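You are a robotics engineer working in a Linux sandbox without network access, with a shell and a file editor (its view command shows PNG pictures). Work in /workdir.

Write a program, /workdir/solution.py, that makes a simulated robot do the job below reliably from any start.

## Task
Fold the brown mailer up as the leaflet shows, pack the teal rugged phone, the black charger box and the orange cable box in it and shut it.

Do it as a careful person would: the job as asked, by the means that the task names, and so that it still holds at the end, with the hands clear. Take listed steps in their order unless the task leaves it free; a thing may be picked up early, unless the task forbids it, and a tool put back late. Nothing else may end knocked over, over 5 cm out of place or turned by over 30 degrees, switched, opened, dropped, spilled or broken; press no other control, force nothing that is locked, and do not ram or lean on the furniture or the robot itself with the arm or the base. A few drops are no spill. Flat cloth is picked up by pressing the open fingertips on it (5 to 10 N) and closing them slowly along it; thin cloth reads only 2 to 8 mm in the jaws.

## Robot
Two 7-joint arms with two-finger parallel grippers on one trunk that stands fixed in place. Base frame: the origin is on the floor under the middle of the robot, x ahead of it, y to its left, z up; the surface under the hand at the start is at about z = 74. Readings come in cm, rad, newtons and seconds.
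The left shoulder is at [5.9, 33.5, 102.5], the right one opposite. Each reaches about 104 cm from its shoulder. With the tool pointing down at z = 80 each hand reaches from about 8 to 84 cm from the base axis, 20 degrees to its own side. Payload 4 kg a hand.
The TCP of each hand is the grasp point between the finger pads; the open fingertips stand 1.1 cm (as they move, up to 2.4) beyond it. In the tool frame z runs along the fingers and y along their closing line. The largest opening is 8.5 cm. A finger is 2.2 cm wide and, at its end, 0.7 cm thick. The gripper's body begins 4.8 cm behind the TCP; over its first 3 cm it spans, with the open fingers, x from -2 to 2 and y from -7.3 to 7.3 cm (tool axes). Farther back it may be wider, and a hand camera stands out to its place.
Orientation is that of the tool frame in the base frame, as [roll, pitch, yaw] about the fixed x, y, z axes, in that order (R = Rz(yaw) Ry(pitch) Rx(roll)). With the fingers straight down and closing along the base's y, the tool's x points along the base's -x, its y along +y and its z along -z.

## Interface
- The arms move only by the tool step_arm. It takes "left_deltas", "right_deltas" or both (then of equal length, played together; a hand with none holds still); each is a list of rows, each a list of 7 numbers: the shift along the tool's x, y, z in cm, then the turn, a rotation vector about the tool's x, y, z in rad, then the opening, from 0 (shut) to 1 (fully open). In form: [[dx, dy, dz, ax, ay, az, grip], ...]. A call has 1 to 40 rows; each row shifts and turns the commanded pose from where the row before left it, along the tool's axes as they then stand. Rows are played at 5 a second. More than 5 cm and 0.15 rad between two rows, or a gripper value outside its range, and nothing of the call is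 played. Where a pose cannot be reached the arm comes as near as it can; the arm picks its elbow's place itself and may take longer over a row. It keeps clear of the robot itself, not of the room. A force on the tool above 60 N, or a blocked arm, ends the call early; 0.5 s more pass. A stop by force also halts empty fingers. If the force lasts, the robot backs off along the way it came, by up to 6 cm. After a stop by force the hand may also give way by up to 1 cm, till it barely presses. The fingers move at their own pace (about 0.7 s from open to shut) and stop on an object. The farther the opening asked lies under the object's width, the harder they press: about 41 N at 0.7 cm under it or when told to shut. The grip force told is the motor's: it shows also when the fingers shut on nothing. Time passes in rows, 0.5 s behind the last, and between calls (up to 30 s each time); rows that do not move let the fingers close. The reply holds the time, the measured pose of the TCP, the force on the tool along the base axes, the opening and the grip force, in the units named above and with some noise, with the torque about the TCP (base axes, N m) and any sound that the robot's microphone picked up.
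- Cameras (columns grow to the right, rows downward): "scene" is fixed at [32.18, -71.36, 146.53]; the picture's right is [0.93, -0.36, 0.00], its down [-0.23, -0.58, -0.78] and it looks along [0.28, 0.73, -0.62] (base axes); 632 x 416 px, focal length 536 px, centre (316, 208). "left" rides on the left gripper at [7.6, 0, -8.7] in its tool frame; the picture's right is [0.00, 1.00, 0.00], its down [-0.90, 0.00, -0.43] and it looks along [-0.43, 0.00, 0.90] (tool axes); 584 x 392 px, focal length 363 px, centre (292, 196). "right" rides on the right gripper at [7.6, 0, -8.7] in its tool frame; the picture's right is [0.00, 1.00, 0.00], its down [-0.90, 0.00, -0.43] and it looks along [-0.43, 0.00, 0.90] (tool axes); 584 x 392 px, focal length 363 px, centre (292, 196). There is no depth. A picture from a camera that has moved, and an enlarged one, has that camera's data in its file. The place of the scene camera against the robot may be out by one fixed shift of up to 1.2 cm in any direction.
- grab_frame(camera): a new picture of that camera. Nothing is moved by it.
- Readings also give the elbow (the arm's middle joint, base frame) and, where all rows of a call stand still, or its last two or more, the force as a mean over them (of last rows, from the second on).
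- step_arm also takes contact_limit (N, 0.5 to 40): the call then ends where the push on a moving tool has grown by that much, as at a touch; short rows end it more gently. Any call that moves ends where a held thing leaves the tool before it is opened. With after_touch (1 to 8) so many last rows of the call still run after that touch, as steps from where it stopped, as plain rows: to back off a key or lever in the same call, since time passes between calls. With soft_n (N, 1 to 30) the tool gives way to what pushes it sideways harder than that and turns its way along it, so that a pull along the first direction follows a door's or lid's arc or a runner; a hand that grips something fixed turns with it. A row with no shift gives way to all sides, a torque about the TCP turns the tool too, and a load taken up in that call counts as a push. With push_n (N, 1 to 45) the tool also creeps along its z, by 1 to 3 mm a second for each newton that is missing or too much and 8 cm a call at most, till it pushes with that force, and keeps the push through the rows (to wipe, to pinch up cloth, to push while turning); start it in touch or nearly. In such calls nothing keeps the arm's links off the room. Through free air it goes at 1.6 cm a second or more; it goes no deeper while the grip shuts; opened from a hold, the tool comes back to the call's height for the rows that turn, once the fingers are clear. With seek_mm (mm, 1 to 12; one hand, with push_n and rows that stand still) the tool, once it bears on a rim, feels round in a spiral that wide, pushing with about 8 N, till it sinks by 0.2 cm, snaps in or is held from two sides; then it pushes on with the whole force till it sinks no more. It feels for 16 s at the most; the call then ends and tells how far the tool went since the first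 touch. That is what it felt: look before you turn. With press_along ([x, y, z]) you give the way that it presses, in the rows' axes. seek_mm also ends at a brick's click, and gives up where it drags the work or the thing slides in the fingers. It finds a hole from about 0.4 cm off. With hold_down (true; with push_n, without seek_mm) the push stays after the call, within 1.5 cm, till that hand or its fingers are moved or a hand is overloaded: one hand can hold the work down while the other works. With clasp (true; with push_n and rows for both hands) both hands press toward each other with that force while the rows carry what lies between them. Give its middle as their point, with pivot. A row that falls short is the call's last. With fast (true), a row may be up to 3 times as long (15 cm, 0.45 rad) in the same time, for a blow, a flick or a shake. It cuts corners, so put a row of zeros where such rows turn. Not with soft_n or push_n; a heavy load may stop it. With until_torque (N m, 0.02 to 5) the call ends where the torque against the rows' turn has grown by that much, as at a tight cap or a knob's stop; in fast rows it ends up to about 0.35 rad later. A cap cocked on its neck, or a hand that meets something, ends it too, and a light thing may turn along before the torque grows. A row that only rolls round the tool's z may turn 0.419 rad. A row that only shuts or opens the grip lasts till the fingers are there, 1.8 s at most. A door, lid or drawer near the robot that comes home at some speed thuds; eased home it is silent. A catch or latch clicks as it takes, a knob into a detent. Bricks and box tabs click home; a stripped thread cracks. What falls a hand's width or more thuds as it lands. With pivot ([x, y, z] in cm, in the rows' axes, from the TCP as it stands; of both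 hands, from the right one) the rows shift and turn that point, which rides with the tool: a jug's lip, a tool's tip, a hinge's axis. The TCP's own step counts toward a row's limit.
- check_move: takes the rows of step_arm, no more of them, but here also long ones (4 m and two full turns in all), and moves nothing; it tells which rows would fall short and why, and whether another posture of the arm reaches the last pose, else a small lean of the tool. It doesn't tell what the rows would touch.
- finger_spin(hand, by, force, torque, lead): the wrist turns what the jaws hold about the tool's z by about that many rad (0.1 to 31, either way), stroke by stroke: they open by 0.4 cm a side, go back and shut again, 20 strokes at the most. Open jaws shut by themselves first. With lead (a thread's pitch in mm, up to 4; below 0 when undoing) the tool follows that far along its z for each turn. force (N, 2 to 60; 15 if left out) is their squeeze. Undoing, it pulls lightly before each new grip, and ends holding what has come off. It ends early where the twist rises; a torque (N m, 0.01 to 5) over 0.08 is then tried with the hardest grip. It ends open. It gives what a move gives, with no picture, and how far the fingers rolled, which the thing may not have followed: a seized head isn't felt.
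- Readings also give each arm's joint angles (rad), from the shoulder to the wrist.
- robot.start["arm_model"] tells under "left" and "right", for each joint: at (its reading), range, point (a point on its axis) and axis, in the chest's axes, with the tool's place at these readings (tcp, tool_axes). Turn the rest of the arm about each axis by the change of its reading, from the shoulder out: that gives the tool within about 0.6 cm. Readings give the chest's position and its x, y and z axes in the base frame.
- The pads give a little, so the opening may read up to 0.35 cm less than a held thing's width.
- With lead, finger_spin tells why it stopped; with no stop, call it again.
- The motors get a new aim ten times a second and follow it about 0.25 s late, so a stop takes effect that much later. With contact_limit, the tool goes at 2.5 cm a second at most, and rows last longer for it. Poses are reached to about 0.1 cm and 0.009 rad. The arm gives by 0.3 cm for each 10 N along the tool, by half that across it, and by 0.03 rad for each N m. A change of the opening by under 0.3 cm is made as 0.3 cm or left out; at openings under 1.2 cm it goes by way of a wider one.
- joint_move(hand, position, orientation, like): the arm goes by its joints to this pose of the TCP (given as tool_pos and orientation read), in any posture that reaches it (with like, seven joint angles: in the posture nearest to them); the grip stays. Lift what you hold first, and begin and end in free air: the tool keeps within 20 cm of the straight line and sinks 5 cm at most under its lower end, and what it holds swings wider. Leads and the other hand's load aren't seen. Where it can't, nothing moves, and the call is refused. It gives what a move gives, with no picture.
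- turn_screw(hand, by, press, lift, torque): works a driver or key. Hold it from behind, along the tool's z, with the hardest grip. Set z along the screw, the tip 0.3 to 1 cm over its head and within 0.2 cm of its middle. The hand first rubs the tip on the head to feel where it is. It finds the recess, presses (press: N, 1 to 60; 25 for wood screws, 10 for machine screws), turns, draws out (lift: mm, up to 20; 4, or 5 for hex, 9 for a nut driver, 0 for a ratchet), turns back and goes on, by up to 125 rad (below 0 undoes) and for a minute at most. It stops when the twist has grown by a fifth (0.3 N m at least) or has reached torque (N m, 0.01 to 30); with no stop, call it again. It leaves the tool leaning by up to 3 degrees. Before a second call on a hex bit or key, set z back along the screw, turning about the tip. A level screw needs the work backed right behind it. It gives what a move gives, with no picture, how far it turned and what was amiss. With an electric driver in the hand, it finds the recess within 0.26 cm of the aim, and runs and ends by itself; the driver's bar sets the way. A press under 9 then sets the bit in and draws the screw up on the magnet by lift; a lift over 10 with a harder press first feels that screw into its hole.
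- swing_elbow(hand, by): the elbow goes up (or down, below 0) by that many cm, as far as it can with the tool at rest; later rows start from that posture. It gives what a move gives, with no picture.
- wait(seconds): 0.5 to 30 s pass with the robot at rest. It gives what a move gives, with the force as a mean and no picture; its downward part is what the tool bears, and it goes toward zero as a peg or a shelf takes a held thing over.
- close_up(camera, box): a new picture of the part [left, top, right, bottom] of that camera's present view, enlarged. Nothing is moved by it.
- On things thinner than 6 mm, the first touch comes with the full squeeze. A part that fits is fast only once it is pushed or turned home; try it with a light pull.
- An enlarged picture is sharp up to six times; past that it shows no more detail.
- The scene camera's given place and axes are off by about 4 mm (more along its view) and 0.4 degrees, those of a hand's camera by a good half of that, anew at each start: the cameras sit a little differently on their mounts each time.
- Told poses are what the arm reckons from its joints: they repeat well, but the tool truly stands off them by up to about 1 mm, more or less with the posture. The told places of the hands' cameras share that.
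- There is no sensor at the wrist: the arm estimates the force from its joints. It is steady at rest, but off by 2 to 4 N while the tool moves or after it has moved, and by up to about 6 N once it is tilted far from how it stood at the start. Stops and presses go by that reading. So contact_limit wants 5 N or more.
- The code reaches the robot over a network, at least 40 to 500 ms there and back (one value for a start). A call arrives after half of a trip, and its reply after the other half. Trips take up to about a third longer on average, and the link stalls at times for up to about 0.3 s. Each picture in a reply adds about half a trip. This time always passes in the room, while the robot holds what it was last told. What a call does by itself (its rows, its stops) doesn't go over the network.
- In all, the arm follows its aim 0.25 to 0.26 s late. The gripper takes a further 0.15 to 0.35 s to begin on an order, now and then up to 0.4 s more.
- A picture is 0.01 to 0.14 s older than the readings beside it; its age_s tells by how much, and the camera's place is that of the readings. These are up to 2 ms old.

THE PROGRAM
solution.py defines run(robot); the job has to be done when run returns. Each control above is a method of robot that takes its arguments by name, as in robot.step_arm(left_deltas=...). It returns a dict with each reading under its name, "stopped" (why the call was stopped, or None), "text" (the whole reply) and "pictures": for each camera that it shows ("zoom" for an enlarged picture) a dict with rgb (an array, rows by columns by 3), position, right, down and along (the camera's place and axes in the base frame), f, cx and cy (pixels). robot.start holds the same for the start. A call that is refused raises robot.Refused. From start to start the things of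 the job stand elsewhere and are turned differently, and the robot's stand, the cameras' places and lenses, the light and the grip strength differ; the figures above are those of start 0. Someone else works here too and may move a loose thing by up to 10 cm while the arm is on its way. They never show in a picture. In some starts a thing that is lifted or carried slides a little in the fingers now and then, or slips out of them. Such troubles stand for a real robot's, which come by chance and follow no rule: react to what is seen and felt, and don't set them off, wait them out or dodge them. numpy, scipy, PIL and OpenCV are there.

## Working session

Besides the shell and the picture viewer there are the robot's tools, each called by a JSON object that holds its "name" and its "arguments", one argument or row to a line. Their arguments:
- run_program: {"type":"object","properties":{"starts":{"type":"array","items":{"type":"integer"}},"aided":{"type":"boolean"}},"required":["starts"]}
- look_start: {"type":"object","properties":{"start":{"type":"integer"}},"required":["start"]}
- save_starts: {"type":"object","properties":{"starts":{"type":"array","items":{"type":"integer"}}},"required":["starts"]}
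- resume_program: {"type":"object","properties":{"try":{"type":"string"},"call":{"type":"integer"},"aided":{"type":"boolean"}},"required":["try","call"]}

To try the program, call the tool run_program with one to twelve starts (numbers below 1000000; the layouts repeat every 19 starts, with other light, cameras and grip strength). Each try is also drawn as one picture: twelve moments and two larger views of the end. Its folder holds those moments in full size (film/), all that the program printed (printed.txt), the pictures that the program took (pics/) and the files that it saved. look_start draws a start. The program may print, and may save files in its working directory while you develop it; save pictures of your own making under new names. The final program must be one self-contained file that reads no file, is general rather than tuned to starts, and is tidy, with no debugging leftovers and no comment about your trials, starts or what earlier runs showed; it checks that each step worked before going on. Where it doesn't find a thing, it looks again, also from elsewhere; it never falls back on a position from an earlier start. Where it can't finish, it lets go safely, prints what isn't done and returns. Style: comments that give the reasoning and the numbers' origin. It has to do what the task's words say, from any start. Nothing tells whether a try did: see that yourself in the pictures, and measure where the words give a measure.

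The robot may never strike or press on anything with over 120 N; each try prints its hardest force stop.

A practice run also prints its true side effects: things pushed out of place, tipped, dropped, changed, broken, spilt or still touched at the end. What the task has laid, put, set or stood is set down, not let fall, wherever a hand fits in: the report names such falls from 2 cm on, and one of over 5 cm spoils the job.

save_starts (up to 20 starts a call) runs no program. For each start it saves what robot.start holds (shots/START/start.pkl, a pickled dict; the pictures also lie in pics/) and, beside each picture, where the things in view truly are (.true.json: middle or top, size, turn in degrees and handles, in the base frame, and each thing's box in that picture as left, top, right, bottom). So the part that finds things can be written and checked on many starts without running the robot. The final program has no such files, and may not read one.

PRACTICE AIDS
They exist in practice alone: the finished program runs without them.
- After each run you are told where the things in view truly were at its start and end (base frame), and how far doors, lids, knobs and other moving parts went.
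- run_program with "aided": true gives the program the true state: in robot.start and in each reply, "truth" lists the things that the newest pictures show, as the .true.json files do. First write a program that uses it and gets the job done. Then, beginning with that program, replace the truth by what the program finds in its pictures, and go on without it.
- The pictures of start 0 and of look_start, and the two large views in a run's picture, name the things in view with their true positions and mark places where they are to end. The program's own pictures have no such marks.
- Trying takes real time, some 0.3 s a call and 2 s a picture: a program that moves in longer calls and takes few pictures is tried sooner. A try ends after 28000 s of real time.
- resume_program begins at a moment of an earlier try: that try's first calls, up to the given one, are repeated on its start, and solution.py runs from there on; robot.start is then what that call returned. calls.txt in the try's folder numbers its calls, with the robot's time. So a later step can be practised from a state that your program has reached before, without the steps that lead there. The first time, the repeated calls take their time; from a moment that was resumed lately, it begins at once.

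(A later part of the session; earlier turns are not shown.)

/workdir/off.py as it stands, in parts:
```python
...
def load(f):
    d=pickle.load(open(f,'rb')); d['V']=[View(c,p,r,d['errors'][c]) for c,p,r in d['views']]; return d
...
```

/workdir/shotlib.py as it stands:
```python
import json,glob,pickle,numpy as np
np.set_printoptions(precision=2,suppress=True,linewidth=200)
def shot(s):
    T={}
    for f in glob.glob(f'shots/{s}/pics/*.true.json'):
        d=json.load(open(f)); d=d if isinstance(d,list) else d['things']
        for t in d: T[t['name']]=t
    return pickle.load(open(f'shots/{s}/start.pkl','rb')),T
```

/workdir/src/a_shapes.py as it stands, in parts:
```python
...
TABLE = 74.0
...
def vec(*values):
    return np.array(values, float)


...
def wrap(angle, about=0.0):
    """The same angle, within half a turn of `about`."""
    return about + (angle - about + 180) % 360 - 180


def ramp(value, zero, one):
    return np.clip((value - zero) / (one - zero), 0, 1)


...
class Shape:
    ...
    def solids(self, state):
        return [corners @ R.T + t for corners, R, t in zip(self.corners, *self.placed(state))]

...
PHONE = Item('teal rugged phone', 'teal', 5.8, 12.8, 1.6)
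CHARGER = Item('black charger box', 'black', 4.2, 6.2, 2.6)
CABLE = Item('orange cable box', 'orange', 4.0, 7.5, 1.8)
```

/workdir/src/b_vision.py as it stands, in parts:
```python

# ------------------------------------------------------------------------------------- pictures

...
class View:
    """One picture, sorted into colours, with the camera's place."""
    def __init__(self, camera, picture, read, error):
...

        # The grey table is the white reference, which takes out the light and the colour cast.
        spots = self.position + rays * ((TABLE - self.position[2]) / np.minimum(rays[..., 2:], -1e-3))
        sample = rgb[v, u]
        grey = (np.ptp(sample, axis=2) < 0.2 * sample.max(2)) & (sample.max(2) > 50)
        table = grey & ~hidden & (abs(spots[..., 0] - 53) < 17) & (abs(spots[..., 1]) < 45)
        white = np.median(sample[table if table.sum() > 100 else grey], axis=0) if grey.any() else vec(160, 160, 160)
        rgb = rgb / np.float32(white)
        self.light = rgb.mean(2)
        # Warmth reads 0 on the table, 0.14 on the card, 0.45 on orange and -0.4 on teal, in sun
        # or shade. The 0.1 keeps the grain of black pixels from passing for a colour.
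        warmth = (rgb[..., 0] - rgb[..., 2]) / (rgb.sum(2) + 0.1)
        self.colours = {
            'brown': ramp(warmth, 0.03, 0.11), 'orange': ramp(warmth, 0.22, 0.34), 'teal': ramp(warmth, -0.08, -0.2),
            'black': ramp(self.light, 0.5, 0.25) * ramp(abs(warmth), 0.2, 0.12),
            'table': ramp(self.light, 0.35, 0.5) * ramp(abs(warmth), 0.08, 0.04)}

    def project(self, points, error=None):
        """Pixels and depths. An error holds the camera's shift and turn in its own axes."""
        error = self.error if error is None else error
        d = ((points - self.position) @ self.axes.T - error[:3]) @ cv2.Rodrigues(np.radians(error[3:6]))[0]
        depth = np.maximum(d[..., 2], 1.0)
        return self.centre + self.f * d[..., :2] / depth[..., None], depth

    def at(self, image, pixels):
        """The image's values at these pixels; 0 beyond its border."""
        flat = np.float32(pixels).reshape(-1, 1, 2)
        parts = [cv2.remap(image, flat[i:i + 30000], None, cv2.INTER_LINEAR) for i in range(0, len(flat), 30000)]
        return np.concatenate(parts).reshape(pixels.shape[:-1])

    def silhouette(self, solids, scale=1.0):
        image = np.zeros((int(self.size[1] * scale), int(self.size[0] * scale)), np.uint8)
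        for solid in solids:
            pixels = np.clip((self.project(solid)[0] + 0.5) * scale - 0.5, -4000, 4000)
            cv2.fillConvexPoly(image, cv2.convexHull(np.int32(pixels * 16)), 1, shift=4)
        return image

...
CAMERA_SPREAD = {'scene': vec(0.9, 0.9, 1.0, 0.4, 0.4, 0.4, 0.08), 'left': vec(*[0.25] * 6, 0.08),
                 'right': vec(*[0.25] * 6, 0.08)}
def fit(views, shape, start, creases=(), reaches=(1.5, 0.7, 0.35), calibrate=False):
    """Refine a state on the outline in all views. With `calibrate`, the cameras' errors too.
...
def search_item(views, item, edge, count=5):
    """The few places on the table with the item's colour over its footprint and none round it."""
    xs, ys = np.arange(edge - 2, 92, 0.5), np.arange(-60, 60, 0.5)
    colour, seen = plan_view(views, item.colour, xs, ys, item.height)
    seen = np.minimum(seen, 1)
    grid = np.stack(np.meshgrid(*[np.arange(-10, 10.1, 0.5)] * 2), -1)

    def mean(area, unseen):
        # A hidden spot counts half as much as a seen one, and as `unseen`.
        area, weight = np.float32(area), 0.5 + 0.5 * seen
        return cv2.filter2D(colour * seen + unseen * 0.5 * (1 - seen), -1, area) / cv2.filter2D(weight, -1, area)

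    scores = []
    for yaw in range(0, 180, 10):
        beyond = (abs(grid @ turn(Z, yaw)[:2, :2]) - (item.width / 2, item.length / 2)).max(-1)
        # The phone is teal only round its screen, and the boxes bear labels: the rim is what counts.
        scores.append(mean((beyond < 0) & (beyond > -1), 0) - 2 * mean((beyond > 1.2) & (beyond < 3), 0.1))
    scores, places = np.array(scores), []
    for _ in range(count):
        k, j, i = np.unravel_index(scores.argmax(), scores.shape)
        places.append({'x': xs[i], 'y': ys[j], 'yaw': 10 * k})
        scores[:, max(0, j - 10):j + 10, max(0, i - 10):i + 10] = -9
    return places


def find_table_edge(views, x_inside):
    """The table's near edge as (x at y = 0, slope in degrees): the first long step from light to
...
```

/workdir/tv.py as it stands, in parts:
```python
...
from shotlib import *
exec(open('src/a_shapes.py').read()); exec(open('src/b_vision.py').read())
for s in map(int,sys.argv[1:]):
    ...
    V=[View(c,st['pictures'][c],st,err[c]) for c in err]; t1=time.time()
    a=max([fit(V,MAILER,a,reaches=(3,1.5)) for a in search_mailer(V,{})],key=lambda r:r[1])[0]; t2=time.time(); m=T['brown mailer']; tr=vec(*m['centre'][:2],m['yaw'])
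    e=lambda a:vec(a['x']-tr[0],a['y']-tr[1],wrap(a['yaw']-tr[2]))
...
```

View /tmp/m.png

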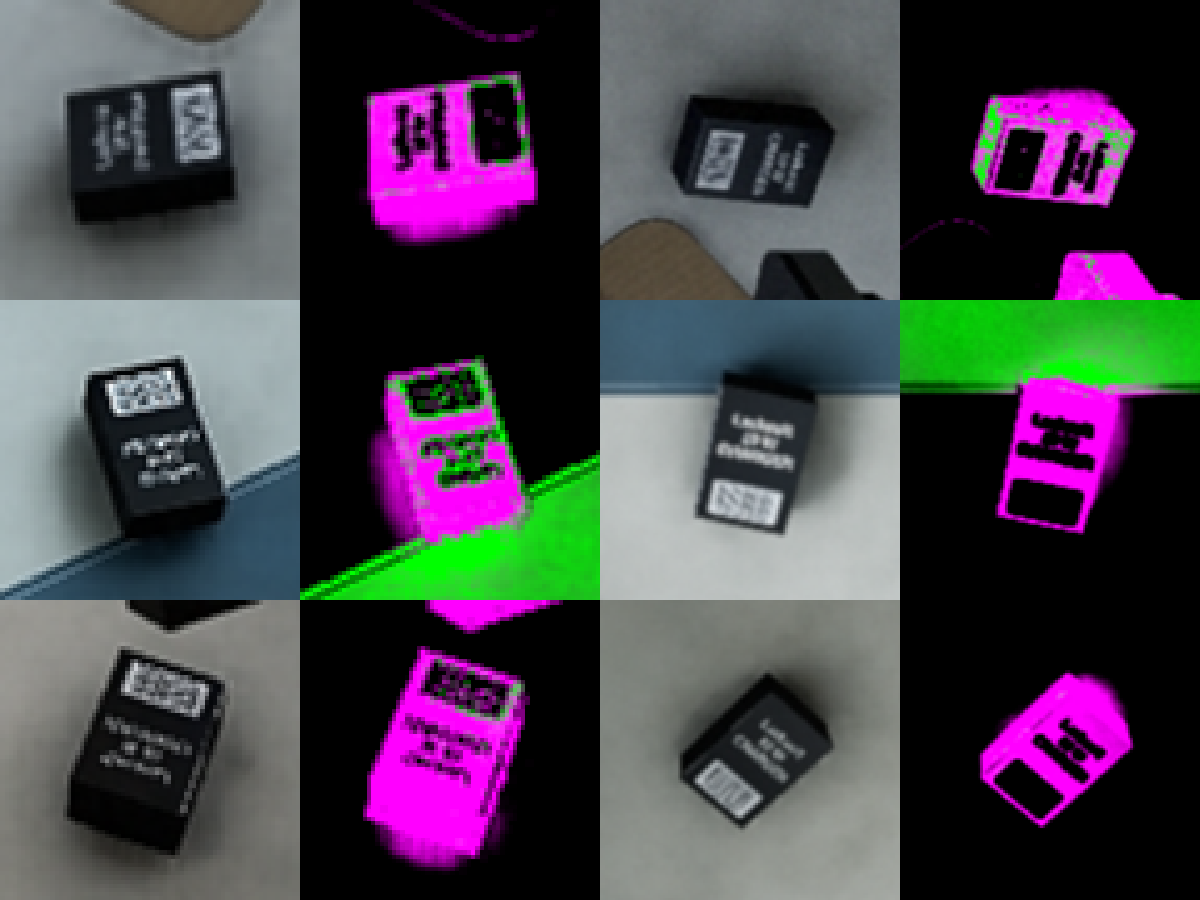

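```bash
cd /workdir; cat tv.py; cat > /tmp/t.py <<'E'
exec(open('off.py').read())
import json
np.set_printoptions(precision=2,suppress=True)
src=open('src/b_vision.py').read().replace("self.light = rgb.mean(2)","self.light = rgb.mean(2); self.rgb=rgb"); exec(src)
out={}
for s in range(19):
    st=pickle.load(open(f'shots/{s}/start.pkl','rb'))
    for cam in('scene','left','right'):
        v=View(cam,st['pictures'][cam],st,np.zeros(7)); T=json.load(open(glob.glob(f'shots/{s}/pics/*{cam}.true.json')[0])); T=T if isinstance(T,list) else T.get('things',T)
        for t in T:
            for it in(PHONE,CHARGER,CABLE):
                if t['name']==it.name:
                    m=v.silhouette(it.solids(dict(x=t['centre'][0],y=t['centre'][1],yaw=t['yaw'])))*(v.open>0); m=cv2.erode(np.uint8(m),np.ones((5,5)))>0
                    if m.sum()>150:
                        c=v.rgb[m]
                        if it is PHONE: c=c[(c[:,1]-c[:,0])>=np.percentile(c[:,1]-c[:,0],70)]
                        if it is CHARGER: c=c[c.sum(1)<np.percentile(c.sum(1),65)]; c=c[c.sum(1)>=np.median(c.sum(1))]
                        out.setdefault(it.name,[]).append(np.median(c,0))
        if cam=='scene':
            p=v.project(vec(T and [t for t in T if t['name']=='brown mailer'][0]['centre'][0],-54,74))[0]
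            c=v.at(v.rgb[...,0].copy(),p[None]),v.at(v.rgb[...,1].copy(),p[None]),v.at(v.rgb[...,2].copy(),p[None]); c=np.ravel(c)
            if c[2]-c[0]>.1: out.setdefault('mat',[]).append(c)
for k,c in out.items():
    c=np.array(c); S=c.sum(1)+.1
    print(k,len(c)); 
    for n,f in(('light',c.mean(1)),('R-B',c[:,0]-c[:,2]),('warm',(c[:,0]-c[:,2])/S),('green',(c[:,1]-c[:,0]/2-c[:,2]/2)/S),('G-R',c[:,1]-c[:,0])): print('  ',n,np.percentile(f,[0,10,50,90,100]))
E
python3 /tmp/t.py
```

```text
import sys,time
from shotlib import *
exec(open('src/a_shapes.py').read()); exec(open('src/b_vision.py').read())
for s in map(int,sys.argv[1:]):
    st,T=shot(s); err={c:np.zeros(7) for c in CAMERA_SPREAD}; t0=time.time()
    V=[View(c,st['pictures'][c],st,err[c]) for c in err]; t1=time.time()
    a=max([fit(V,MAILER,a,reaches=(3,1.5)) for a in search_mailer(V,{})],key=lambda r:r[1])[0]; t2=time.time(); m=T['brown mailer']; tr=vec(*m['centre'][:2],m['yaw'])
    e=lambda a:vec(a['x']-tr[0],a['y']-tr[1],wrap(a['yaw']-tr[2]))
    b,q=fit(V,MAILER,a,reaches=(3,2,1.2,.7,.35),calibrate=True); t3=time.time()
    ed=find_table_edge(V,b['x']-5); o=''
    for it in(PHONE,CHARGER,CABLE):
        sc=0; c,qq=max([fit(V,it,c) for c in search_item(V,it,ed[0] if ed else 20)],key=lambda r:r[1]); t=T[it.name]
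        o+=f" | {qq:.2f} {vec(c['x']-t['centre'][0],c['y']-t['centre'][1],wrap(2*(c['yaw']-t['yaw']))/2).round(1)}"
    print(s,e(a).round(0),e(b).round(2),f'{q:.2f}',ed and np.round(ed,1),o,np.diff([t0,t1,t2,t3,time.time()]).round(1) if s==0 else '')
teal rugged phone 32
   light [0.42 0.44 0.49 0.57 0.82]
   R-B [-0.55 -0.5  -0.47 -0.38 -0.35]
   warm [-0.33 -0.32 -0.29 -0.25 -0.19]
   green [0.06 0.08 0.11 0.11 0.12]
   G-R [0.29 0.32 0.4  0.43 0.47]
black charger box 33
   light [0.05 0.09 0.21 0.36 0.58]
   R-B [-0.1  -0.08 -0.03 -0.02  0.01]
   warm [-0.11 -0.09 -0.06 -0.03  0.01]
   green [-0.02 -0.02 -0.01  0.    0.01]
   G-R [-0.    0.01  0.01  0.02  0.03]
orange cable box 33
   light [0.23 0.53 0.66 0.77 0.83]
   R-B [0.43 0.52 0.68 0.86 0.9 ]
   warm [0.19 0.24 0.32 0.46 0.57]
   green [-0.1  -0.07 -0.05 -0.02  0.03]
   G-R [-0.56 -0.53 -0.45 -0.31 -0.21]
mat 8
   light [0.23 0.24 0.28 0.3  0.32]
   R-B [-0.39 -0.32 -0.16 -0.15 -0.12]
   warm [-0.48 -0.36 -0.17 -0.16 -0.15]
   green [-0.08 -0.04  0.01  0.03  0.03]
   G-R [0.08 0.08 0.1  0.12 0.13]
```

```bash
cd /workdir; python3 - <<'E'
p='src/b_vision.py'; s=open(p).read()
a=s.index("        # Warmth reads 0"); b=s.index("    def project")
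s=s[:a]+'''        # Warmth reads 0 on the table, 0.14 on the card, 0.3 or more on orange and -0.3 on teal, in sun
        # or shade; greenness tells teal (0.1) from blue (0). The 0.1 keeps grain from passing for colour.
        red, green, blue = np.moveaxis(rgb / (rgb.sum(2, keepdims=True) + 0.1), 2, 0)
        warmth = red - blue
        black = ramp(self.light, 0.5, 0.28) * ramp(warmth, 0.1, 0.05) * ramp(rgb[..., 1] - rgb[..., 0], 0.08, 0.05)
        self.colours = {
            'brown': ramp(warmth, 0.03, 0.11),
            'teal': ramp(warmth, -0.08, -0.16) * ramp(green - (red + blue) / 2, 0.03, 0.07),
            'orange': self.unlabelled(ramp(warmth, 0.19, 0.28)), 'black': self.unlabelled(black)}

    def unlabelled(self, colour):
        """Fill in the print and the barcodes, which are under 2.2 cm wide."""
        distance = (self.position[2] - TABLE) / max(0.5, -self.axes[2, 2])
        size = 2 * int(1.1 * self.f / distance) + 1
        filled = cv2.morphologyEx(colour * self.open, cv2.MORPH_CLOSE, np.ones((size, size), np.uint8))
        return np.maximum(colour, filled)

'''+s[b:]
s=s.replace("xs, ys = np.arange(edge - 2, 92, 0.5), np.arange(-60, 60, 0.5)","xs, ys = np.arange(edge - 2, edge + 56, 0.5), np.arange(-60, 60, 0.5)")
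s=s.replace("""        # The phone is teal only round its screen, and the boxes bear labels: the rim is what counts.
""","""        # The phone is teal only round its screen: the rim is what counts.
""")
open(p,'w').write(s)
E
cat > /tmp/t.py <<'E'
exec(open('off.py').read())
from shotlib import shot
def test(tag,V,T,edge):
    o=''
    for item in (PHONE,CHARGER,CABLE):
        t=T[item.name]; good=bad=0; rank=-1
        for i,st in enumerate(search_item(V,item,edge)):
            for k in (0,60,120):
                r,q=fit(V,item,{**st,'yaw':st['yaw']+k}); e=vec(r['x']-t['centre'][0],r['y']-t['centre'][1],wrap(2*(r['yaw']-t['yaw']))/2)
                if abs(e[:2]).max()<1.5 and abs(e[2])<8:
                    if q>good: good=q; E=e
                    if rank<0: rank=i
                elif q>bad: bad=q; B=r
        o+=f' | {rank} {good:.2f} {bad:.2f}'+(f" {np.round(list(B.values()))}" if bad>good-.15 else '')
    print(tag,o)
for s in (12,6,0):
    d=load(f'runs/035_start{s}/look01.pkl'); test(s,d['V'],d['truth'],d['edge'][0])
for s in range(19):
    st,T=shot(s); V=[View(c,st['pictures'][c],st,np.zeros(7)) for c in CAMERA_SPREAD]; ed=find_table_edge(V,T['brown mailer']['centre'][0]-5); test(s,V,T,ed[0] if ed else 22)
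E
python3 /tmp/t.py
```

```text
12  | 0 0.69 0.49 | 0 0.84 0.38 | 0 0.87 0.55
6  | 0 0.80 0.52 | 0 0.79 0.52 | 0 0.87 0.42
0  | 0 0.92 0.71 | 1 0.92 0.47 | 0 0.97 0.45
0  | 0 0.44 0.28 | 0 0.43 0.45 [40. 61. 86.] | 0 0.83 0.68
1  | 0 0.92 0.34 | 0 0.55 0.53 [ 41. -50.   2.] | 1 0.35 0.40 [ 89. -10.  50.]
2  | 0 0.40 0.30 [73. 40.  6.] | 0 0.89 0.33 | 0 0.78 0.35
3  | 0 0.82 0.33 | -1 0.00 0.58 [50. 29. 66.] | 0 0.90 0.38
4  | 0 0.45 0.23 | 0 0.68 0.58 [64. 30. 35.] | 0 0.90 0.24
5  | 0 0.64 0.32 | 0 0.55 0.47 [ 80.  50. 179.] | 1 0.63 0.50 [ 85. -11. 176.]
6  | -1 0.00 0.49 [53. 18. 14.] | 0 0.39 0.38 [53. 16. 12.] | 0 0.58 0.34
7  | -1 0.00 0.26 [40. 29.  6.] | 0 0.65 0.46 | 0 0.50 0.50 [ 76. -23.  -1.]
8  | 0 0.58 0.27 | 0 0.75 0.47 | 0 0.68 0.27
9  | 0 0.94 0.49 | 0 0.68 0.50 | 0 0.79 0.25
10  | 0 1.00 0.45 | 0 0.40 0.42 [64. 38. 45.] | 0 0.71 0.20
11  | 0 0.75 0.53 | -1 0.00 0.45 [ 58.  25. 111.] | 0 1.00 0.33
12  | 0 0.57 0.32 | 0 0.55 0.41 [ 58.  34. 129.] | 0 0.75 0.38
13  | 0 0.96 0.34 | 0 0.85 0.54 | 1 0.74 0.58
14  | -1 0.00 0.15 [ 64.  32. 106.] | 0 0.62 0.40 | 0 0.64 0.68 [ 84.   8. 161.]
15  | 0 0.61 0.27 | 1 0.53 0.45 [78. 40. 91.] | -1 0.00 0.40 [ 41. -34.  35.]
16  | 0 0.55 0.27 | 1 0.63 0.49 [57. 33. 74.] | 0 0.90 0.44
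17  | 0 0.51 0.32 | 0 0.60 0.51 [55. 17. 27.] | 0 0.58 0.42
18  | 0 0.63 0.24 | 0 0.35 0.38 [ 23.  -8. 186.] | 0 0.86 0.55
```

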